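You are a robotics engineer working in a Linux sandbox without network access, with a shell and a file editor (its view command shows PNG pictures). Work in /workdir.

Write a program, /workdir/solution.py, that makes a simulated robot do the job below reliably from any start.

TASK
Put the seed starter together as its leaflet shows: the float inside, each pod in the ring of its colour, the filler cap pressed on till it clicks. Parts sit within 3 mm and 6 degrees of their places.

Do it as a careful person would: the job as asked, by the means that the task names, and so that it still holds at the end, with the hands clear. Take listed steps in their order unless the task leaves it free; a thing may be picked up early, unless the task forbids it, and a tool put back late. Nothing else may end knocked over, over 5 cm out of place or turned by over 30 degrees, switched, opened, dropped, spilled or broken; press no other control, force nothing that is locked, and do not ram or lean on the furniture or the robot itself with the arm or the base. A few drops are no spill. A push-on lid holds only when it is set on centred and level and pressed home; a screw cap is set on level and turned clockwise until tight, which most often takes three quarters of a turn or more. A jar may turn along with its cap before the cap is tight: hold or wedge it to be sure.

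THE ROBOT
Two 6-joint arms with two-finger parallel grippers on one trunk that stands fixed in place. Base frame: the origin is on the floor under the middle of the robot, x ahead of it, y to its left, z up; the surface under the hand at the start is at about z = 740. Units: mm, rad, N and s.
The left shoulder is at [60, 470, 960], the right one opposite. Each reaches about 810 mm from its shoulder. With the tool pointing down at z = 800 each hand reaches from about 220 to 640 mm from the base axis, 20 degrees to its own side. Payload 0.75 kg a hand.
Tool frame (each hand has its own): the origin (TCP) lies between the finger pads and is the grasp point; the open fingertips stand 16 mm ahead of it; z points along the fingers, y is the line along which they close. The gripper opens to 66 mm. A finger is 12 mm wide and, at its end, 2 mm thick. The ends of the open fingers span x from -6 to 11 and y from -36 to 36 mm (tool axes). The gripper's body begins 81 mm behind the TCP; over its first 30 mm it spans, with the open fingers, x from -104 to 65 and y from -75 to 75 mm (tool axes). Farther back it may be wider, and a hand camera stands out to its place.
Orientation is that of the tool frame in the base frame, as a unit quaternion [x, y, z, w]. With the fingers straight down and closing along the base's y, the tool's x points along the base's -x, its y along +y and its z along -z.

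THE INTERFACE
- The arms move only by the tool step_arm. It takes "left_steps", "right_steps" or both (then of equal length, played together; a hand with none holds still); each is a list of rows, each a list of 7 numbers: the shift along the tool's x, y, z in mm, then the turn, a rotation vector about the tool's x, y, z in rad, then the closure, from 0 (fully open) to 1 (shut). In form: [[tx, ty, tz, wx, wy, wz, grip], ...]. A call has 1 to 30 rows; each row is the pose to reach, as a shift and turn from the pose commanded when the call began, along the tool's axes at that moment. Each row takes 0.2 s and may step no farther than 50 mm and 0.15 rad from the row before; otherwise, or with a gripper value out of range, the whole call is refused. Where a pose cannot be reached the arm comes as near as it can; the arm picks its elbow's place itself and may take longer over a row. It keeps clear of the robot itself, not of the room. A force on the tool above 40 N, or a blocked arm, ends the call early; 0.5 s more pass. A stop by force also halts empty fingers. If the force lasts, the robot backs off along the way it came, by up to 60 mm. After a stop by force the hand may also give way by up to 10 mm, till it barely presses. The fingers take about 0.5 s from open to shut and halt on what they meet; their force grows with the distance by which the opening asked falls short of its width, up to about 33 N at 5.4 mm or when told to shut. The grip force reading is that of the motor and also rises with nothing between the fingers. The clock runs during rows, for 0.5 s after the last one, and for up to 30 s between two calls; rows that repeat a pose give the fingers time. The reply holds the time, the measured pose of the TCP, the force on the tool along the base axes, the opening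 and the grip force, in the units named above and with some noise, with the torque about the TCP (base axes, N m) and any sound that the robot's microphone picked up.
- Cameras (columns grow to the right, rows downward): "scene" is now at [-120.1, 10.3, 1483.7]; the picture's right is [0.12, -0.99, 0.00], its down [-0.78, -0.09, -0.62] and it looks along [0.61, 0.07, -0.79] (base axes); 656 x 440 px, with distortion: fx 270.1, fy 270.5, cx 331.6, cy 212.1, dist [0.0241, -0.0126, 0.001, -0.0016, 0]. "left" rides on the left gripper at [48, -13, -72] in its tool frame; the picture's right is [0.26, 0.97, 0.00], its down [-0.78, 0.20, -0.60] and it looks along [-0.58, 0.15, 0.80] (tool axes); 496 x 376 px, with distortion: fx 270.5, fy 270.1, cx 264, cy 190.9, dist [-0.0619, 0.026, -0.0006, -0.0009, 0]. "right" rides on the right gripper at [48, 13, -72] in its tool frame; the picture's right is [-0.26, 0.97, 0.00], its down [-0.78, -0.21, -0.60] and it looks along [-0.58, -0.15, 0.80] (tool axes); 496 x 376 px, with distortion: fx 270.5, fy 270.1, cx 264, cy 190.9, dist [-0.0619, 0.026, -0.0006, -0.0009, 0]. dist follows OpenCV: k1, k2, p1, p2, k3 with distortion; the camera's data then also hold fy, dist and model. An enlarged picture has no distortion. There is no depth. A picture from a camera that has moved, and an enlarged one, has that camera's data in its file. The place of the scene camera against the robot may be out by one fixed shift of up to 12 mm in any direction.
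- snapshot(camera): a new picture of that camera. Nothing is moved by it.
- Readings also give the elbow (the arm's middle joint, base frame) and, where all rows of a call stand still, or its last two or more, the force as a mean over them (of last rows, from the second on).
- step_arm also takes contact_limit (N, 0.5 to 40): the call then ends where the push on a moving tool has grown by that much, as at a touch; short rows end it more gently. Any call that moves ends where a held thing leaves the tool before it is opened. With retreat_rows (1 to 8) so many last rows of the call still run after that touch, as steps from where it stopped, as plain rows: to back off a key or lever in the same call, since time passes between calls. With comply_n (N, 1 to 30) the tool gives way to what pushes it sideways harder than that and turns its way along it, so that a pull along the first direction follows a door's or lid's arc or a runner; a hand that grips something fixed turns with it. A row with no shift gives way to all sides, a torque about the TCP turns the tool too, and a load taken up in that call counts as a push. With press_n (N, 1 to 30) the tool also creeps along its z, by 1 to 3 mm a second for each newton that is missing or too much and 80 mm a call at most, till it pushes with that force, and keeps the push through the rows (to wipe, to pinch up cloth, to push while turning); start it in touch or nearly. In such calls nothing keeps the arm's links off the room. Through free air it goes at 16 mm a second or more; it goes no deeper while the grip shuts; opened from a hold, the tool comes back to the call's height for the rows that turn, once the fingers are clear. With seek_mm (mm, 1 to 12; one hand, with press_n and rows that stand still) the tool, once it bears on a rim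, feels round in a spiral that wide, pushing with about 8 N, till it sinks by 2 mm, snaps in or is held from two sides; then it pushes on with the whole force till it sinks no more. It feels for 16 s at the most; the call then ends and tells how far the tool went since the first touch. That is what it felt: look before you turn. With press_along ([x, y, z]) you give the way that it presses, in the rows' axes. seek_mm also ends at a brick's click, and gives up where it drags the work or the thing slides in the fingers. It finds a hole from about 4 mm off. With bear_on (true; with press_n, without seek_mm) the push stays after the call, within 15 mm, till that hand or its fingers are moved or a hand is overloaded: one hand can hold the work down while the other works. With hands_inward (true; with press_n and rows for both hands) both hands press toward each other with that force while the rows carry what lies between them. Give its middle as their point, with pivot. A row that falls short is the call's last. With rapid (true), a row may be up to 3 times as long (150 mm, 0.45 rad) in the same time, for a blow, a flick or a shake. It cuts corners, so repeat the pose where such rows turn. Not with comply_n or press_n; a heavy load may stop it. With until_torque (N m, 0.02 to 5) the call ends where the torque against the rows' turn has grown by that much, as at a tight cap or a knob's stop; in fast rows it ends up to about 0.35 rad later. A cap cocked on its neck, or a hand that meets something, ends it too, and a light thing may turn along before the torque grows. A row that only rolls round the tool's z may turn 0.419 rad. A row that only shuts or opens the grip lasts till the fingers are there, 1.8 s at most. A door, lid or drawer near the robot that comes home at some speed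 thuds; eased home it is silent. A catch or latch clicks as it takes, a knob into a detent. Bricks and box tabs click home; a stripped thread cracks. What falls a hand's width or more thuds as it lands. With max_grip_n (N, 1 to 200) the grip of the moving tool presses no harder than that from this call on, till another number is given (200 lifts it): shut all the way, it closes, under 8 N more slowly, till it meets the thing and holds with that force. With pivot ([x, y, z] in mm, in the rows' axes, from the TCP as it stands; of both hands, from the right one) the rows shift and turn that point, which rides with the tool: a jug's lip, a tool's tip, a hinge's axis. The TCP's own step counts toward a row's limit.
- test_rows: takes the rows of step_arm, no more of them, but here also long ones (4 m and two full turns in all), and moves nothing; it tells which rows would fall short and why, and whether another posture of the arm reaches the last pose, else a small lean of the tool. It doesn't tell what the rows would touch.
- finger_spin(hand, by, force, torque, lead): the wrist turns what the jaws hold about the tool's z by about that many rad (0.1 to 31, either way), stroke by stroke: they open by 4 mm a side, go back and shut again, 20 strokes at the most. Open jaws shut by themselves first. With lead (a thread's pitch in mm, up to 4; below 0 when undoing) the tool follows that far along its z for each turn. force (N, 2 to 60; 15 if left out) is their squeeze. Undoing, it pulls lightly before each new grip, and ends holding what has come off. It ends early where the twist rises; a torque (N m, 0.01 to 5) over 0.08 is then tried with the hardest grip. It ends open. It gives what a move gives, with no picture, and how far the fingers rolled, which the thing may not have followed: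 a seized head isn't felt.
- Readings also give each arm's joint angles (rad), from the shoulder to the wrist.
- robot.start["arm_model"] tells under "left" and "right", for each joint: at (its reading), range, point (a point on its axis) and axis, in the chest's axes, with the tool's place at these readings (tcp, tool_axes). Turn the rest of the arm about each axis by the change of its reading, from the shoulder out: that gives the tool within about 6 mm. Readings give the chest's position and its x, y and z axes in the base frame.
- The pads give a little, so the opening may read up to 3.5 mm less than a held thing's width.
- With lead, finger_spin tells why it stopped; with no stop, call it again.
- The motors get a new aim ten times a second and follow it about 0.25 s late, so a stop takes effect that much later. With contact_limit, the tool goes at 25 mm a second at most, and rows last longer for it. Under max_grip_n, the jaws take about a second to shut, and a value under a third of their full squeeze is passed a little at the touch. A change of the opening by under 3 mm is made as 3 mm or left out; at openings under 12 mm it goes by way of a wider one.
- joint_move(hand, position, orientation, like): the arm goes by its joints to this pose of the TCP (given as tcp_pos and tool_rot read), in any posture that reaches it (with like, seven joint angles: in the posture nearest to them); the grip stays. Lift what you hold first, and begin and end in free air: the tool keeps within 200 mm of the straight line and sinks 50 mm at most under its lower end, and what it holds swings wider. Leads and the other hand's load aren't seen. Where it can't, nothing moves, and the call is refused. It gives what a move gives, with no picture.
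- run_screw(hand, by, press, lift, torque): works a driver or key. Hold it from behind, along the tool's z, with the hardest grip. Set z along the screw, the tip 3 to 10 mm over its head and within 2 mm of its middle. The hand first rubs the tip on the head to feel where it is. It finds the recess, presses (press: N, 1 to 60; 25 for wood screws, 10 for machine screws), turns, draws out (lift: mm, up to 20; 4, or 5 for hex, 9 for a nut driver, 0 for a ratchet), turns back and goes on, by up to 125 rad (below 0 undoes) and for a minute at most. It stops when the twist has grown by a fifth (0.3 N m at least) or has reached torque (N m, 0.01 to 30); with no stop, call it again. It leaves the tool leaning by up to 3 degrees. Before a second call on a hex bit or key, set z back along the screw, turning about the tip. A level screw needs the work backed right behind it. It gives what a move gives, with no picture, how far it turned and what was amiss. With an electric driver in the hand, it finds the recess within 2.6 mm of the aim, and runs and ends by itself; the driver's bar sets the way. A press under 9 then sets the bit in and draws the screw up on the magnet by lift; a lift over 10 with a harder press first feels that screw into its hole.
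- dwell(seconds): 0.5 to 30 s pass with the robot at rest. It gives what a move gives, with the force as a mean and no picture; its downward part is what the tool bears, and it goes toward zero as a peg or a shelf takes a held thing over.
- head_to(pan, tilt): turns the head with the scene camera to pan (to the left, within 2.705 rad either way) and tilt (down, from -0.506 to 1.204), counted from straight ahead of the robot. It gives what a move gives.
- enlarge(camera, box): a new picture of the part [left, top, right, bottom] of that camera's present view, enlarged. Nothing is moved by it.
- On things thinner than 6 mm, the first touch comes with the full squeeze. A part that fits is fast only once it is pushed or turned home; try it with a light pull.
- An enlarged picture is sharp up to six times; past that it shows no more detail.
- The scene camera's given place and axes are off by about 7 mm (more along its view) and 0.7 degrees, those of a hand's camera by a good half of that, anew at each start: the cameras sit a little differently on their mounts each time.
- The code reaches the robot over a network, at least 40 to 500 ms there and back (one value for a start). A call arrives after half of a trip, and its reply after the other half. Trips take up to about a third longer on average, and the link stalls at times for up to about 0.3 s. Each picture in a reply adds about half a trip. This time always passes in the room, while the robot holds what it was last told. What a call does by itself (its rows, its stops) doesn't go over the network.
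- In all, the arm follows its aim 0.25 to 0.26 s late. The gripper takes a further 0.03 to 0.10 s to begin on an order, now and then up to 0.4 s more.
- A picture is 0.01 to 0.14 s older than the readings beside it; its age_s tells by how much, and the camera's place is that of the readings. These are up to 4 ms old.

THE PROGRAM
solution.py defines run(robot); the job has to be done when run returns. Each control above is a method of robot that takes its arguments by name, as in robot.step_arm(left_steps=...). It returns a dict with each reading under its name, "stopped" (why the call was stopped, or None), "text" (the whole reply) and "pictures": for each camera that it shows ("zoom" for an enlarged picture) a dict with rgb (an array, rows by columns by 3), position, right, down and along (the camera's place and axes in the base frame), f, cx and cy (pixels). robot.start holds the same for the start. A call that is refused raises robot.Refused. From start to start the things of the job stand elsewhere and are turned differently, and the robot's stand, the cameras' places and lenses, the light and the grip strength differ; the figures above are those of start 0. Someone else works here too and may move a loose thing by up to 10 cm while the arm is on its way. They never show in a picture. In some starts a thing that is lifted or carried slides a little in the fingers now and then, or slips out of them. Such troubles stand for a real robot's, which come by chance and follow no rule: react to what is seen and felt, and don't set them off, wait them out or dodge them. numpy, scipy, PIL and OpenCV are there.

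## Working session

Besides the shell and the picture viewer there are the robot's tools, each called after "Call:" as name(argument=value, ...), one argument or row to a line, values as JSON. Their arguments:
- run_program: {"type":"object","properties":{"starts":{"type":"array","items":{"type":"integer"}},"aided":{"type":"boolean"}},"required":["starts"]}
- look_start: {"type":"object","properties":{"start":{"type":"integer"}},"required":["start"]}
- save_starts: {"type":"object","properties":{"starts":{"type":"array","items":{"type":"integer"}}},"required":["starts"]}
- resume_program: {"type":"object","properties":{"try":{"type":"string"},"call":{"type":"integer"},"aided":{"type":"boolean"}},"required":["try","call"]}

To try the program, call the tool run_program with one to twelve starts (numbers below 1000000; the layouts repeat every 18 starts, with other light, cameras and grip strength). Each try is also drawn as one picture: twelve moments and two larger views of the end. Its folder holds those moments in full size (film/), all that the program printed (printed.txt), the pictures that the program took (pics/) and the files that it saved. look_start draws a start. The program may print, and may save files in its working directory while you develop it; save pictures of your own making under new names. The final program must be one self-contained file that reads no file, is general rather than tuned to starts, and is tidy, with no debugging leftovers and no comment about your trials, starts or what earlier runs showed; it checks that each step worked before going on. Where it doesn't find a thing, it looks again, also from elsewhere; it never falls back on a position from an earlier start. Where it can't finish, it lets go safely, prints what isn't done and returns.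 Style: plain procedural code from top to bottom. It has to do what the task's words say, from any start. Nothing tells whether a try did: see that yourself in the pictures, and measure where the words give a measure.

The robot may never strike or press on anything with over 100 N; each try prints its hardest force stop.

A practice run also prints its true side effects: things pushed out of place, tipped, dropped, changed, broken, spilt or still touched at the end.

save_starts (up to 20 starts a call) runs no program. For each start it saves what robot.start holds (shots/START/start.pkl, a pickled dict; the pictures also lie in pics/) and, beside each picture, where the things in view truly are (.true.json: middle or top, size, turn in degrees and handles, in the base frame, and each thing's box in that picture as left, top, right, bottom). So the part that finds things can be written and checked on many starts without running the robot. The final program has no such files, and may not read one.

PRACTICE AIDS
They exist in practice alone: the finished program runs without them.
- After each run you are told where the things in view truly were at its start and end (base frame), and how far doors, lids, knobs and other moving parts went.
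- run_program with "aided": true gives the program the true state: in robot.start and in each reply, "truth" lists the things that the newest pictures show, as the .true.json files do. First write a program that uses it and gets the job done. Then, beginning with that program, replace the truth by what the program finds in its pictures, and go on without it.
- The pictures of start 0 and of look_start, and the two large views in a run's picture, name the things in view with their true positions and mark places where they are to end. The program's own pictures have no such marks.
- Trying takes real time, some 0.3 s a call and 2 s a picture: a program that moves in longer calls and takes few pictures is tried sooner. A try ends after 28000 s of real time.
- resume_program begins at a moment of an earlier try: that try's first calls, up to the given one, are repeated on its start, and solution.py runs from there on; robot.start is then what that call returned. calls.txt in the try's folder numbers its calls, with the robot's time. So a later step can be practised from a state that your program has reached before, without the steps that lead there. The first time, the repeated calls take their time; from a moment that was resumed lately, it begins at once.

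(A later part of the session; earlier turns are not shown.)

```bash
cd /workdir && wc -l src/*.py dev/hooks.py && cat src/80_job.py
```

```text
   82 src/10_geom.py
  225 src/20_arm.py
  342 src/30_vision.py
   95 src/40_parts.py
  126 src/50_views.py
  283 src/60_world.py
  252 src/70_moves.py
  440 src/80_job.py
  123 dev/hooks.py
 1968 total


# ---------------------------------------------------------------- taking a part

ANY_SIDE = range(-180, 180, 10)
BACK = 60  # how far behind a grasp the tool stops to look


def way(point, width, spare, sides, leans, force=200):
    """Where the fingers take a part, how wide it is there and how much wider they open, from which sides and
    how far leaning (degrees), and how hard (N)."""
    return dict(point=point, width=width, open=width + spare, sides=sides, leans=range(leans[0], leans[1] + 1, 5),
                force=force)


# The ways to take each part, the best first.
WAYS = {
    "tank": [way((-80.5, 0, 70), 9, 25, (-90, 90), (0, 35)), way((108, 0, 62), 47, 16, (0,), (0, 25))],
    "float": [way((0, 0, 82), 12, 22, ANY_SIDE, (0, 30))],
    "deck": [way((0, 0, 15), 13, 21, (-90, 90), (0, 25))],
    "cap": [way((0, 0, 9.5), 40, 18, ANY_SIDE, (0, 15))],
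    "pod": [way((0, 0, 54.5), 44, 14, ANY_SIDE, (0, 40), 14)],
    "dome": [way((0, 0, 11), 43, 14, ANY_SIDE, (0, 30), 9)],
    "post": [way((0, 0, 145), 22, 22, (0,), (20, 45)), way((0, 0, 120), 22, 22, (0, 180), (35, 55)),
             way((0, 0, 145), 16, 22, (-90, 90), (20, 45))],
    "lamp": [way((50, 0, 11), 28, 20, (0,), (0, 30)), way((42, 0, 11), 28, 20, (0, 180), (0, 50)),
             way((0, 0, 11), 50, 15, (-90, 90), (0, 30))],
}


def grasp_of(how, side, lean):
    """The tool's pose in a part's frame."""
    R = rz(np.radians(side)) @ ry(-np.radians(lean)) @ np.diag([-1, 1, -1])
    return pose(how["point"], R) @ pose(-PINCH)


def open_hand(how):
    """Points of the hand as it opens for a part, but for the very tips, which may go near the ground."""
    return np.minimum(hand_points(how["open"]), (np.inf, np.inf, 7))


def merit(hand, T, lift, points, things):
    """How good a tool pose is to come to, to leave and to lift from; below 0 it will not do."""
    effort = max(strain(hand, P) for P in (T, T @ pose((0, 0, -BACK)), shifted(T, (0, 0, lift))))
    if effort >= 1:
        return -effort
    room = min(clearance(points, T @ pose((0, 0, -back)), things) for back in (0, 25))
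    return min(room - 2, 8) * (1 - 0.7 * effort ** 2) if room > 2 else room - 3


def plan(thing, place):
    """The best way to take a thing to a place, or None: the hand, the way, the tool's pose on the thing, and the
    place as it is turned."""
    kind, others = thing["kind"], known(thing)
    lifts = (0, 0) if kind == "tank" else (35, SEATS[kind]["depth"] + 25)
    options = []
    for how in WAYS[kind]:
        points = open_hand(how)
        for hand, lean in product(HANDS, how["leans"]):
            grasps = [grasp_of(how, side, lean) for side in how["sides"]]
            taking = np.array([merit(hand, thing["T"] @ grasp, lifts[0], points, others) for grasp in grasps])
            if taking.max() < 0:
                continue
            leaving = np.array([merit(hand, place @ grasp, lifts[1], points, others) for grasp in grasps])
            a, b = (taking.argmax(), leaving.argmax()) if kind in ROUND else [np.minimum(taking, leaving).argmax()] * 2
            if min(taking[a], leaving[b]) > 0:
                options.append((min(taking[a], leaving[b]) * (1 - lean / 150) + 0.1 * (taking[a] + leaving[b]),
                                dict(hand=hand, how=how, grasp=grasps[a], place=place @ grasps[b] @ inv(grasps[a]))))
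        if options:
            value, best = max(options, key=lambda option: option[0])
            note("plan", name_of(thing), thing["T"][:3, 3], value, best["hand"], WAYS[kind].index(how), np.degrees(np.pi - lean_of(best["grasp"])))  #D
            return best
    return None


def still_holds(hand):
    width = ARM[hand]["how"]["width"]
    return ARM[hand]["gap"] > width - max(4.5, 0.2 * width)


def take(robot, thing, hand, how, grasp, goal=None):
    """Goes to a thing, looks at it from near by, and shuts the fingers on it."""
    arm = ARM[hand]
    arm.update(how=how, grip=1 - how["open"] / 66)
    travel(robot, hand, thing["T"] @ grasp @ pose((0, 0, -BACK)))
    look_at(robot, hand, thing)
    glide(robot, hand, thing["T"] @ grasp @ pose((0, 0, -25)))
    look_at(robot, hand, thing)
    settle(robot, hand, thing["T"] @ grasp @ pose((0, 0, -25)), PINCH, [2.5, 2.5, 5, 2, 2, 2], 3)
    glide(robot, hand, thing["T"] @ grasp, 10)
    look_at(robot, hand, thing)
    settle(robot, hand, thing["T"] @ grasp, PINCH, [1.5, 1.5, 1.3, 1.5, 1.5, 1.5], 5)
    set_jaws(robot, hand, 0, how["force"])
    note("shut", name_of(thing), arm["gap"], DEV["log"][-1][2][hand + "_gripper_force"])  #D
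    if not still_holds(hand) or arm["gap"] > how["width"] + 4:
        raise Setback(f"the fingers missed the {name_of(thing)}")
    hold = inv(tool(hand)) @ thing["T"]
    arm.update(held=thing, hold=shifted(hold, (0, -apply(hold, how["point"])[1], 0)), goal=goal, origin=thing["T"],
               tries=0)


def lift(robot, hand, height):
    """Lifts the held thing straight up, and checks that it came along."""
    glide(robot, hand, shifted(tool(hand), (0, 0, height)), 12)
    if not still_holds(hand):
        raise Setback(f"the {name_of(ARM[hand]['held'])} slipped out of the fingers")


def release(robot, hand):
    """Opens the fingers and draws the hand back."""
    arm = ARM[hand]
    set_jaws(robot, hand, min(arm["gap"] + 16, 66))
    arm["held"] = None
    glide(robot, hand, tool(hand) @ pose((0, 0, -BACK)), 15)


# ---------------------------------------------------------------- setting a part in its place


def misfit(thing, place):
    """How far the leading point of a part is from its place: sideways and upward in mm, and turned in degrees."""
    tip, relative = pose(SEATS[thing["kind"]]["tip"]), inv(place) @ thing["T"]
    step = difference(relative @ tip, tip)
    return norm(step[:2]), step[2], np.degrees(lean_of(relative) if thing["kind"] in ROUND else norm(step[3:]))


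def height_over(thing, place):
    return misfit(thing, place)[1]


def aim(hand, place, height):
    """The tool's pose that holds its part at a height over a place."""
    return place @ pose((0, 0, height)) @ inv(ARM[hand]["hold"])


# For each part: how high over its seat it may first touch something and where it begins to enter, how finely it is
# lined up there (3 x mm, 3 x degrees), the point that leads, and how hard it is pushed home (N).
SEATS = {
    "float": dict(depth=16, entry=16, leeway=[1.0, 1.0, 2.5, 1.5, 1.5, 3], tip=(0, 0, 0), push=3),
    "deck": dict(depth=31, entry=8, leeway=[0.9, 0.9, 2.5, 0.8, 0.8, 0.35], tip=(0, 0, 0), push=5),
    "cap": dict(depth=11, entry=11, leeway=[0.9, 0.9, 2.5, 2.5, 2.5, 3], tip=(0, 0, 0), push=2),
    "pod": dict(depth=46, entry=46, leeway=[2.0, 2.0, 3.0, 2.5, 2.5, 3], tip=(0, 0, 10), push=3),
    "dome": dict(depth=18, entry=8, leeway=[1.0, 1.0, 2.5, 2.5, 2.5, 3], tip=(0, 0, 0), push=3),
    "post": dict(depth=37, entry=37, leeway=[0.9, 0.9, 2.5, 0.8, 0.8, 1.5], tip=(0, 0, 0), push=2),
    "lamp": dict(depth=26, entry=26, leeway=[0.8, 0.8, 2.5, 1.0, 1.0, 1.0], tip=(104, 0, 0), push=3),
}


def line_up(robot, hand, base, spot):
    """Brings the held part to just over its entry, till the cameras show it in line with its seat."""
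    arm = ARM[hand]
    seat = SEATS[arm["held"]["kind"]]
    height, leeway = seat["entry"] + 5, np.array(seat["leeway"])
    for attempt in range(6):
        goal, tip = aim(hand, base["T"] @ spot, height), apply(arm["hold"], seat["tip"])
        if norm(difference(goal, tool(hand)) / DEGREES) > 5:
            glide(robot, hand, goal, 10)
        settle(robot, hand, goal, tip, leeway, 5)
        observe(robot, hand, arm["held"], base)
        miss = difference(aim(hand, base["T"] @ spot, height) @ pose(tip), tool(hand) @ pose(tip)) / DEGREES
        note("lined", miss)  #D
        if max(norm(miss[:2]) / leeway[0], *np.abs(miss[2:] / leeway[2:])) < (1.4 if attempt < 3 else 2.5):
            return
    raise Setback(f"the {name_of(arm['held'])} cannot be lined up with its seat")


def wiggle(robot, hand, place, radius, push):
    """Rubs the held part round on what it rests on, pressing lightly."""
    arm = ARM[hand]
    height = max(height_over(arm["held"], place) - 1, 0)
    turns = np.linspace(0, 4 * np.pi, 18)
    sizes = radius * np.minimum(1, np.minimum(turns + 0.5, 4 * np.pi - turns) / 2)
    path = [joints(hand, shifted(aim(hand, place, height), (r * np.cos(a), r * np.sin(a), 0)))[0]
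            for a, r in zip(turns, sizes)]
    follow(robot, hand, path, push, apply(arm["hold"], SEATS[arm["held"]["kind"]]["tip"]))


def best_turn(hand, place):
    """A place for the held part, turned so that the hand has the most room there: (merit, place)."""
    thing = ARM[hand]["held"]
    kind, points = thing["kind"], open_hand(ARM[hand]["how"])
    turned = [place @ pose(R=rz(turn)) for turn in np.radians(ANY_SIDE if kind in ROUND else [0])]
    merits = [merit(hand, aim(hand, T, 0), SEATS[kind]["depth"] + 25, points, known(thing)) for T in turned]
    return max(zip(merits, turned), key=lambda option: option[0] - 0.2 * norm(difference(option[1], place)[3:]))


def come_over(robot, hand, base, spot):
    """Carries the held part over its seat, and sees how it lies in the hand. Gives the spot, turned to suit that."""
    arm = ARM[hand]
    thing, kind = arm["held"], arm["held"]["kind"]
    height = SEATS[kind]["depth"] + 25
    if kind in ("post", "lamp"):
        place = base["T"] @ spot
        busy = np.vstack([skin(kind), apply(inv(arm["hold"]), open_hand(arm["how"]))])
        busy = np.vstack([apply(place, busy) + (0, 0, rise) for rise in (0, 30, 60)])
        watch(robot, OTHER[hand], apply(place, np.add(SEATS[kind]["tip"], (0, 0, SEATS[kind]["entry"]))), busy)
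    travel(robot, hand, aim(hand, base["T"] @ spot, height))
    observe(robot, hand, thing, base)
    if merit(hand, aim(hand, base["T"] @ spot, 0), height, open_hand(arm["how"]), known(thing)) < -2:
        value, place = best_turn(hand, base["T"] @ spot)
        note("turned anew", value)  #D
        if value < -2 and kind != "post":
            arm["tries"] = np.inf
            raise Setback(f"the {name_of(thing)} lies badly in the hand")
        spot = inv(base["T"]) @ place
        travel(robot, hand, aim(hand, place, height))
        observe(robot, hand, thing, base)
    return spot


def enter(robot, hand, base, spot):
    """Lowers the held part through the mouth of its seat, rubbing it round where it catches."""
    thing = ARM[hand]["held"]
    entry, depth = SEATS[thing["kind"]]["entry"], SEATS[thing["kind"]]["depth"]
    if depth > entry + 5:
        glide(robot, hand, aim(hand, base["T"] @ spot, depth + 4), 10)
    for attempt in range(5):
        line_up(robot, hand, base, spot)
        glide(robot, hand, aim(hand, base["T"] @ spot, max(entry - 9, 0)), 4, push=0)
        note("enter", misfit(thing, base["T"] @ spot), ARM[hand]["force"])  #D
        if height_over(thing, base["T"] @ spot) > max(entry - 5, 4):
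            wiggle(robot, hand, base["T"] @ spot, 2.5, 4)
            note("wiggled", misfit(thing, base["T"] @ spot), ARM[hand]["force"])  #D
        if not parked(OTHER[hand]):
            observe(robot, hand, thing, base)
            note("entered", misfit(thing, base["T"] @ spot))  #D
        if height_over(thing, base["T"] @ spot) < entry - 4:
            return
    raise Setback(f"the {name_of(thing)} does not go in")


def lower_home(robot, hand, base, spot):
    """Lowers the held part to the bottom of its seat, till the cameras show it there."""
    arm = ARM[hand]
    thing, seat = arm["held"], SEATS[arm["held"]["kind"]]
    glide(robot, hand, aim(hand, base["T"] @ spot, 0), 7, push=seat["push"], tip=apply(arm["hold"], seat["tip"]))
    for attempt in range(3):
        note("down", misfit(thing, base["T"] @ spot), arm["force"])  #D
        observe(robot, hand, thing, base)
        aside, height, turn = misfit(thing, base["T"] @ spot)
        note("seen", aside, height, turn)  #D
        if aside < 3.5 and height < (9 if thing["kind"] == "cap" else 2.5):
            break
        if attempt == 2 and (aside > 4 or height > 6):
            raise Setback(f"the {name_of(thing)} does not go home")
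        wiggle(robot, hand, base["T"] @ spot, 2, seat["push"] + 2)
    follow(robot, hand, [arm["q"]] * 2, 0)


def put_in(robot, hand):
    """Sets the held part in its place, lets go, and checks that it sits there."""
    arm = ARM[hand]
    thing, (base, spot) = arm["held"], arm["goal"]
    arm["tries"] += 1
    spot = come_over(robot, hand, base, spot)
    arm["clicked"] = False
    enter(robot, hand, base, spot)
    thing["shape"] = shape_of(thing["kind"], thing["colour"], seated=True)
    lower_home(robot, hand, base, spot)
    release(robot, hand)
    observe(robot, hand, thing, base)
    if thing["kind"] == "cap" and not arm["clicked"] and misfit(thing, base["T"] @ spot)[0] < 3:
        press_home(robot, hand, thing)
        thing["T"] = base["T"] @ spot if arm["clicked"] else thing["T"]
        observe(robot, hand, thing, base)
    aside, height, turn = misfit(thing, base["T"] @ spot)
    step = difference(inv(base["T"] @ spot) @ thing["T"], pose())
    note("left", aside, height, turn, step / DEGREES)  #D
    if not arm["clicked"] if thing["kind"] == "cap" else aside > 3 or height > 2.8 or turn > 5.5:
        raise Setback(f"the {name_of(thing)} does not sit right")
    thing["on"] = base
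    if thing["kind"] != "lamp":
        thing["T"] = base["T"] @ spot @ nudged(pose(), step * (1, 1, 0, 0, 0, 1))


def press_home(robot, hand, cap):
    """Presses on the middle of the cap with shut fingers, harder and harder, till it clicks."""
    arm, tip = ARM[hand], (4.2, 0, 17.7)
    set_jaws(robot, hand, 0, 15)
    touch = pose(apply(cap["T"], (0, 0, 18)), tool(hand)[:3, :3]) @ pose(np.negative(tip))
    glide(robot, hand, shifted(touch, (0, 0, 8)), 10)
    settle(robot, hand, shifted(touch, (0, 0, 8)), tip, [1.5, 1.5, 3, 3, 3, 5], 4)
    glide(robot, hand, shifted(touch, (0, 0, -2)), 4, push=3, tip=tip)
    for force in (8, 12, 16, 20, 24, 28):
        if not arm["clicked"]:
            follow(robot, hand, [joints(hand, shifted(touch, (0, 0, -2)))[0]] * 2, force, tip)
            note("press", force, difference(tool(hand), touch) / DEGREES, arm["force"], arm["clicked"])  #D
    glide(robot, hand, shifted(touch, (0, 0, 50)), 12)
    set_jaws(robot, hand, 50)


def free_spots(thing, near, keep_out=None):
    """Upright poses for a thing on the table, with room all round and off the given points; the nearest first."""
    body = skin(thing["kind"])
    spots = [pose((x, y, TABLE), rz(yaw_of(near))) for x in range(280, 660, 20) for y in range(-460, 480, 20)]
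    for spot in sorted(spots, key=lambda T: norm(T[:3, 3] - near[:3, 3])):
        if distance(apply(spot, body), known(thing)) > 28 and apply(spot, body)[:, 0].min() > 220 \
                and (keep_out is None or distance(keep_out, [dict(thing, T=spot)]) > 45):
            yield spot


def set_down(robot, hand, place):
    """Stands the held thing on the table."""
    travel(robot, hand, aim(hand, place, 30))
    locate(robot, hand)
    glide(robot, hand, aim(hand, place, 6), 10)
    settle(robot, hand, aim(hand, place, 6), PINCH, [3, 3, 2, 2, 2, 9], 3)
    glide(robot, hand, aim(hand, place, -1), 5, push=0)
    release(robot, hand)


def put_back(robot, hand):
    """Stands the held part on the table near where it was taken from."""
    thing = ARM[hand]["held"]
    thing["shape"] = shape_of(thing["kind"], thing["colour"])
    for spot in free_spots(thing, ARM[hand]["origin"]):
        value, place = best_turn(hand, spot)
        if value > 0:
            return set_down(robot, hand, place)
    raise Setback(f"there is no room to put the {name_of(thing)} back")


def carry(robot, thing, hand, how, grasp, place):
    take(robot, thing, hand, how, grasp)
    lift(robot, hand, 30)
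    set_down(robot, hand, place)


def set_aside(robot, thing, keep_out):
    """Stands a thing on a free spot of the table, off the given points."""
    for spot in free_spots(thing, thing["T"], keep_out):
        planned = plan(thing, spot)
        if planned:
            return carry(robot, thing, **planned)
    raise Setback(f"there is no room to set the {name_of(thing)} aside")


WORKPLACE = pose((310, 14, TABLE))  # where both arms reach all of the tank


def draw_tank_near(robot):
    """Slides the tank to the workplace, or first takes a part out of its way."""
    tank = one("tank")
    step = difference(WORKPLACE, tank["T"])
    swept = np.vstack([apply(nudged(tank["T"], step * s), skin("tank")) for s in np.linspace(0, 1, 12)])
    for thing in known(*assembly()):
        if thing["kind"] in ROUND and distance(swept, [thing]) < 14:
            return set_aside(robot, thing, swept)
    planned = plan(tank, WORKPLACE)
    if not planned:
        raise Setback("the tank cannot be drawn near")
    hand = planned["hand"]
    take(robot, tank, hand, planned["how"], planned["grasp"])
    before, parts = tank["T"], assembly()[1:]
    try:
        glide(robot, hand, shifted(aim(hand, WORKPLACE, 0), (0, 0, 1)), 12, push=0)
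        release(robot, hand)
    finally:
        tank["T"] = pose((*tank["T"][:2, 3], before[2, 3]), rz(yaw_of(tank["T"]) - yaw_of(before)) @ before[:3, :3])
        move_along(parts, tank["T"] @ inv(before))


def fit_next(robot, kind):
    """Takes a part of a kind and sets it in its place. The far places come first, as the hand leans over the rest."""
    options = [(thing, base, place) for thing in known() if thing["kind"] == kind and not thing["on"]
               for base, place in places(thing)]
    options.sort(key=lambda option: norm(option[0]["T"][:2, 3] - SHOULDER["right"][:2]) / 10
                 - norm(option[2][:2, 3] - SHOULDER["right"][:2]))
    for thing, base, place in options:
        planned = plan(thing, place)
        if planned:
            spot = inv(base["T"]) @ planned.pop("place")
            take(robot, thing, goal=(base, spot), **planned)
            lift(robot, planned["hand"], 35)
            return put_in(robot, planned["hand"])
    if options and norm(difference(one("tank")["T"], WORKPLACE) / DEGREES) > 12:
        return draw_tank_near(robot)
    raise Setback(f"no {kind} can be taken to its place")


ORDER = ("float", "deck", "cap", "pod", "dome", "post", "lamp")


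def undone():
    return [thing for kind in ORDER for thing in THINGS if thing["kind"] == kind and not thing["on"]]


def next_step(robot):
    for hand in HANDS:
        arm = ARM[hand]
        if arm["held"]:
            again = arm["goal"] and (arm["tries"] < 2 or arm["held"]["kind"] == "post")
            return put_in(robot, hand) if again else put_back(robot, hand)
    for hand in HANDS:
        if not ARM[hand]["sightings"]:
            get_bearings(robot, hand)
    if not one("deck")["on"] and norm(difference(one("tank")["T"], WORKPLACE) / DEGREES) > 20:
        return draw_tank_near(robot)
    fit_next(robot, undone()[0]["kind"])


def recover(robot, hand):
    """Frees a hand after a setback. A part that it still holds stays in it."""
    arm = ARM[hand]
    thing = arm["held"]
    if arm["stopped"]:
        take_command(robot, hand)
    if thing and not still_holds(hand):
        thing.update(T=None, shape=shape_of(thing["kind"], thing["colour"]))
        arm["held"] = None
    if arm["held"] and thing["kind"] != "tank":
        if not parked(hand):
            lift(robot, hand, SEATS[thing["kind"]]["depth"] + 10)
    elif arm["grip"] == 1:
        set_jaws(robot, hand, min(arm["gap"] + 16, 66))
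        arm["held"] = None


def run(robot):
    begin(robot)
    first_survey(robot)
    setbacks, fresh = 0, True
    while setbacks < 6:
        try:
            if not fresh:
                for hand in HANDS:
                    recover(robot, hand)
                for hand in HANDS:
                    park(robot, hand)
                survey(robot)
            fresh = False
            if not undone():
                break
            note("=====", undone()[0]["kind"])  #D
            next_step(robot)
        except (Setback, robot.Refused) as trouble:
            setbacks += 1
            note("SETBACK", trouble)  #D
            print(f"Setback: {trouble}")
    print("Not done: " + ", ".join(name_of(thing) for thing in undone()) if undone() else "Done.")
```

```bash
cd /workdir && cat src/10_geom.py src/20_arm.py
```

```text
from itertools import product

import cv2
import numpy as np
from scipy.linalg import block_diag
from scipy.optimize import linear_sum_assignment
from scipy.spatial import cKDTree
from scipy.spatial.transform import Rotation

# ---------------------------------------------------------------- poses (4 x 4 matrices, mm)

DEGREES = np.r_[1, 1, 1, [np.pi / 180] * 3]


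def rot(vector):
    return Rotation.from_rotvec(vector).as_matrix()


def rotvec(R):
    return Rotation.from_matrix(R).as_rotvec()


def rx(a):
    c, s = np.cos(a), np.sin(a)
    return np.array([[1, 0, 0], [0, c, -s], [0, s, c]])


def ry(a):
    c, s = np.cos(a), np.sin(a)
    return np.array([[c, 0, s], [0, 1, 0], [-s, 0, c]])


def rz(a):
    c, s = np.cos(a), np.sin(a)
    return np.array([[c, -s, 0], [s, c, 0], [0, 0, 1]])


def pose(p=(0, 0, 0), R=None):
    T = np.eye(4)
    T[:3, 3] = p
    if R is not None:
        T[:3, :3] = R
    return T


def inv(T):
    return np.linalg.inv(T)


def apply(T, points):
    return np.asarray(points, float) @ T[:3, :3].T + T[:3, 3]


def shifted(T, shift):
    return pose(T[:3, 3] + shift, T[:3, :3])


def nudged(T, step):
    """T moved by step = (shift, turn about its own origin), both along the outer axes."""
    return pose(T[:3, 3] + step[:3], rot(step[3:]) @ T[:3, :3])


def difference(A, B):
    """The step that takes B to A."""
    return np.r_[A[:3, 3] - B[:3, 3], rotvec(A[:3, :3] @ B[:3, :3].T)]


def yaw_of(T):
    return np.arctan2(T[1, 0] - T[0, 1], T[0, 0] + T[1, 1])


def lean_of(T):
    return np.arccos(np.clip(T[2, 2], -1, 1))


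def unit(v):
    return v / (np.linalg.norm(v, axis=-1, keepdims=True) + 1e-12)


def norm(v):
    return float(np.linalg.norm(v))


# ---------------------------------------------------------------- the arms

HANDS = ("left", "right")
OTHER = {"left": "right", "right": "left"}
SHOULDER = {"left": np.array([60.0, 470, 960]), "right": np.array([60.0, -470, 960])}
UPPER_ARM, FOREARM, HAND = np.array([59.55, 0, 300]), 300.0, 199.7
WRIST_TO_TOOL = np.array([[0, 0, 1.0], [0, 1, 0], [-1, 0, 0]])
JOINT_LAG = np.array([[-2, 4, 2, -2, -5, -2], [3, 27, 18, 2, 6, 2]]) * 1e-3  # reading less command: rising, falling
JOINT_JUMP = np.array([2.5, 3, 3.5, 3, 3.5, 3]) * 1e-3  # how far a sticking joint lands from its aim
STIFFNESS = np.array([43, 265, 227, 10, 37, 10]) * 1e3  # N mm a radian
ERRORS = np.r_[[0.03] * 6, np.tile(DEGREES, 2) * np.repeat([5, 0.5, 3, 1], 3)]  # likely sizes: joints, base, tool
SIGHTING = np.repeat([1.8, 0.7], 3)  # how far one sighting of the tool strays from them
MIDDLE = np.array([450.0, 0, 800])
ARM = {}


class Setback(Exception):
    """A step did not go as planned."""


def forward(hand, q):
    upper = rz(q[0]) @ ry(q[1])
    fore = upper @ ry(q[2] - np.pi / 2)
    wrist = fore @ rx(q[3]) @ ry(q[4]) @ rx(q[5])
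    return pose(SHOULDER[hand] + upper @ UPPER_ARM + fore[:, 0] * FOREARM + wrist[:, 0] * HAND, wrist @ WRIST_TO_TOOL)


def backward(hand, T):
    """The joint angles for a tool pose as it would be read, and the wrist's distance from the shoulder."""
    wrist = T[:3, 3] - T[:3, 2] * HAND - SHOULDER[hand]
    upper, stretch = norm(UPPER_ARM), norm(wrist)
    d = np.clip(stretch, 100, upper + FOREARM - 1)
    waist, rise = np.arctan2(wrist[1], wrist[0]), np.arctan2(wrist[2], np.hypot(wrist[0], wrist[1]))
    shoulder = np.arctan2(UPPER_ARM[2], UPPER_ARM[0]) - rise \
        - np.arccos((upper ** 2 + d * d - FOREARM ** 2) / (2 * upper * d))
    pitch = np.arccos((FOREARM ** 2 + d * d - upper ** 2) / (2 * FOREARM * d)) - rise
    M = (rz(waist) @ ry(pitch)).T @ T[:3, :3] @ WRIST_TO_TOOL.T
    return np.array([waist, shoulder, pitch + np.pi / 2 - shoulder, np.arctan2(M[1, 0], -M[2, 0]),
                     np.arccos(np.clip(M[0, 0], -1, 1)), np.arctan2(M[0, 1], M[0, 2])]), stretch


def effect_of_joints(hand, q, tip):
    """The step of a point of the tool for each radian of each joint."""
    here = forward(hand, q) @ pose(tip)
    return np.stack([difference(forward(hand, q + 1e-4 * e) @ pose(tip), here) / 1e-4 for e in np.eye(6)], axis=1)


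def expected(hand, read):
    """The pose of a tool that reads so, by what is learnt of the errors of its joints, its base and its own mount."""
    arm = ARM[hand]
    return arm["base"] @ forward(hand, backward(hand, read)[0] + arm["errors"][:6]) @ arm["tip"]


def effect_of_errors(hand):
    """How these errors move the tool as it stands."""
    arm, base = ARM[hand], np.eye(6)
    base[:3, 3:] = np.cross(np.eye(3), arm["read"][:3, 3] - MIDDLE).T
    return np.c_[effect_of_joints(hand, arm["q"], (0, 0, 0)), base, np.kron(np.eye(2), arm["read"][:3, :3])]


def true_pose(hand, read):
    T = expected(hand, read)
    return pose(T[:3, 3] + ARM[hand]["shift"], T[:3, :3] @ ARM[hand]["twist"])


def joints(hand, T):
    """The joint readings for a true tool pose, and the wrist's distance from the shoulder."""
    arm = ARM[hand]
    T = pose(T[:3, 3] - arm["shift"], T[:3, :3] @ arm["twist"].T)
    q, stretch = backward(hand, inv(arm["base"]) @ T @ inv(arm["tip"]))
    return q - arm["errors"][:6], stretch


def tool(hand):
    """Where the tool truly is, by its reading and what the cameras showed of its error."""
    return true_pose(hand, ARM[hand]["read"])


def learn(hand, T):
    """Updates the arm's errors by a sighting of the tool at T. A surprising sighting counts less."""
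    arm, effect = ARM[hand], effect_of_errors(hand)
    surprise, spread = difference(T, expected(hand, arm["read"])), effect @ arm["spread"] @ effect.T
    noise = np.diag((SIGHTING * DEGREES) ** 2)
    noise *= max(1, surprise @ np.linalg.solve(spread + noise, surprise) / 5)
    gain = arm["spread"] @ effect.T @ inv(spread + noise)
    arm["sightings"] += 1
    arm["errors"], arm["spread"] = arm["errors"] + gain @ surprise, arm["spread"] - gain @ effect @ arm["spread"]
    arm["base"], arm["tip"] = nudged(pose(MIDDLE), arm["errors"][6:12]) @ pose(-MIDDLE), nudged(pose(), arm["errors"][12:])


def correct(hand, T):
    """Takes T for the true pose of the tool as it stands."""
    arm, guess = ARM[hand], expected(hand, ARM[hand]["read"])
    arm["shift"], arm["twist"] = T[:3, 3] - guess[:3, 3], guess[:3, :3].T @ T[:3, :3]
    arm["seen at"] = arm["read"]
    if arm["held"]:
        arm["held"]["T"] = T @ arm["hold"]


def way_unseen(hand):
    """How far the tool went since it was last seen."""
    step = difference(ARM[hand]["read"], ARM[hand]["seen at"])
    return norm(step[:3]) + 300 * norm(step[3:])


def doubt(hand):
    """How sure the tool's pose is (3 x mm, 3 x degrees)."""
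    effect = effect_of_errors(hand)
    most = np.sqrt((np.diag(effect @ ARM[hand]["spread"] @ effect.T) / DEGREES ** 2).reshape(2, 3).max(axis=1))
    return np.repeat(np.minimum((0.8, 0.3) + way_unseen(hand) * np.array([0.03, 0.008]),
                                np.hypot(most, (2.2, 0.6)).clip(0, (9, 3.5))), 3)


def strain(hand, T):
    """How awkward a true tool pose is for the arm; from 1 on it is not used."""
    q, stretch = joints(hand, T)
    return max((stretch - 500) / 94, (0.6 - q[4]) / 0.42, (q[4] - 1.6) / 0.45, (0.25 - q[1]) / 0.23,
               (q[2] - 2.3) / 0.6, (abs(q[3]) - 0.4) / 1.0, (abs(q[5]) - 1.5) / 1.3, (abs(q[0]) - 1.3) / 0.4, 0)


def take_in(reply):
    for hand in HANDS:
        arm = ARM[hand]
        arm["angles"] = reply[hand + "_joint angles"]
        arm["q"] = np.delete(arm["angles"], 2) * ([-1, 1, 1, -1, 1, -1] if hand == "left" else 1)
        arm["read"] = pose(reply[hand + "_tcp_pos"], forward(hand, arm["q"])[:3, :3])
        arm["gap"] = reply[hand + "_finger_gap"]
        arm["force"] = np.array(reply[hand + "_contact_force"])
        if arm["held"]:
            arm["held"]["T"] = tool(hand) @ arm["hold"]
    return reply


def take_command(robot, hand):
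    """Makes the commanded pose known, by commanding one just over the pose that is read."""
    arm = ARM[hand]
    arm["command"] = shifted(arm["read"], (0, 0, 10))
    take_in(robot.joint_move(hand=hand, position=arm["command"][:3, 3].tolist(), like=arm["angles"],
                             orientation=Rotation.from_matrix(arm["command"][:3, :3]).as_quat().tolist()))
    arm["stopped"] = False


def play(robot, hand, commands, **options):
    """Sends commanded poses as rows."""
    arm = ARM[hand]
    poses = [arm["command"]]
    for T in commands:
        start, step = poses[-1], difference(T, poses[-1])
        count = int(max(norm(step[:3]) / 48, norm(step[3:]) / 0.14)) + 1
        poses += [nudged(start, step * (k + 1) / count) for k in range(count)]
    for first in range(1, len(poses), 30):
        chunk = [inv(arm["command"]) @ T for T in poses[first:first + 30]]
        rows = [[*map(float, T[:3, 3]), *map(float, rotvec(T[:3, :3])), arm["grip"]] for T in chunk]
        reply = take_in(robot.step_arm(**{hand + "_steps": rows}, **options))
        arm["clicked"] |= "snap" in reply["text"] or "click" in reply["text"]
        arm["command"], arm["stopped"] = poses[first:first + 30][-1], bool(reply["stopped"])
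        if reply["stopped"]:
            raise Setback(f"the {hand} arm was stopped: {reply['stopped']}")


def follow(robot, hand, path, push=None, tip=(0, 0, 0)):
    """Goes through joint angles, commanding each joint ahead by what its friction will hold it back.
    With push, the joints are also wound up so that the point tip of the tool presses down with that force."""
    arm = ARM[hand]
    last, lag = arm["q"], arm["q"] - backward(hand, arm["command"])[0]
    lag = np.clip(lag, arm["lag"][0] - 0.005, arm["lag"][1] + 0.005)
    commands, run = [], np.zeros(6)
    for q, force in zip(path, np.broadcast_to(push or 0 if np.ndim(push) == 0 else push, len(path))):
        move = q - last
        lag += np.clip(np.where(move > 0, *arm["lag"]) - lag, -6 * np.abs(move), 6 * np.abs(move))
        run = np.where(run * move >= 0, run, 0) + move
        wound = effect_of_joints(hand, q, tip)[2] * force / STIFFNESS if force else 0
        commands.append(forward(hand, q - lag - wound))
        last = q
    play(robot, hand, commands)
    if push is None:
        miss = np.clip(arm["q"] - last, -0.01, 0.01)
        arm["lag"] += 0.25 * miss * np.array([run > 0.015, run < -0.015])


def eased(count):
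    s = np.arange(1, count + 1) / count
    return 0.35 * s + 0.65 * s * s * (3 - 2 * s)


def glide(robot, hand, goal, pace=20.0, **options):
    """Takes the tool straight to a true pose, by about pace mm a row."""
    start = tool(hand)
    step = difference(goal, start)
    count = int(max(norm(step[:3]), 300 * norm(step[3:])) / pace) + 2
    follow(robot, hand, [joints(hand, nudged(start, step * s))[0] for s in eased(count)], **options)


def settle(robot, hand, goal, tip, leeway, tries=8):
    """Brings the point tip of the tool to within leeway (3 x mm, 3 x degrees) of its place in the goal pose.
    The joints move in small jumps, so each try moves only those of them that promise the best result."""
    arm = ARM[hand]
    scale = np.array(leeway, float) * DEGREES
    for attempt in range(tries + 1):
        miss = difference(goal @ pose(tip), tool(hand) @ pose(tip)) / scale
        note("  settle", miss * scale / DEGREES)  #D
        if max(norm(miss[:2]), *np.abs(miss[2:])) < 1 or attempt == tries:
            return attempt < tries
        effect = effect_of_joints(hand, arm["q"], tip) / scale[:, None]
        options = []
        for subset in range(1, 64):
            used = (subset >> np.arange(6)) & 1
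            A = effect * used
            move = np.linalg.solve(A.T @ A + np.eye(6) * 100, A.T @ miss)
            options.append((np.sum((miss - A @ move) ** 2) + np.sum((A * JOINT_JUMP) ** 2), subset, move))
        move = min(options)[2]
        command = backward(hand, arm["command"])[0]
        slack = (arm["q"] - command - np.where(move > 0, *arm["lag"])) * np.sign(move)
        command += move + np.sign(move) * np.maximum(slack, 0) * (np.abs(move) > 5e-4)
        before = arm["q"], backward(hand, arm["command"])[0]  #D
        play(robot, hand, [forward(hand, command)])
        DEV.setdefault("moves", []).append((hand, *before, move, command, arm["q"], arm["lag"].copy()))  #D


def set_jaws(robot, hand, gap, force=200):
    """Opens the jaws to gap, or with gap 0 shuts them with that force."""
    ARM[hand]["grip"] = float(np.clip(1 - gap / 66, 0, 1))
    play(robot, hand, [ARM[hand]["command"]] * (1 if gap else 3), max_grip_n=force)
```

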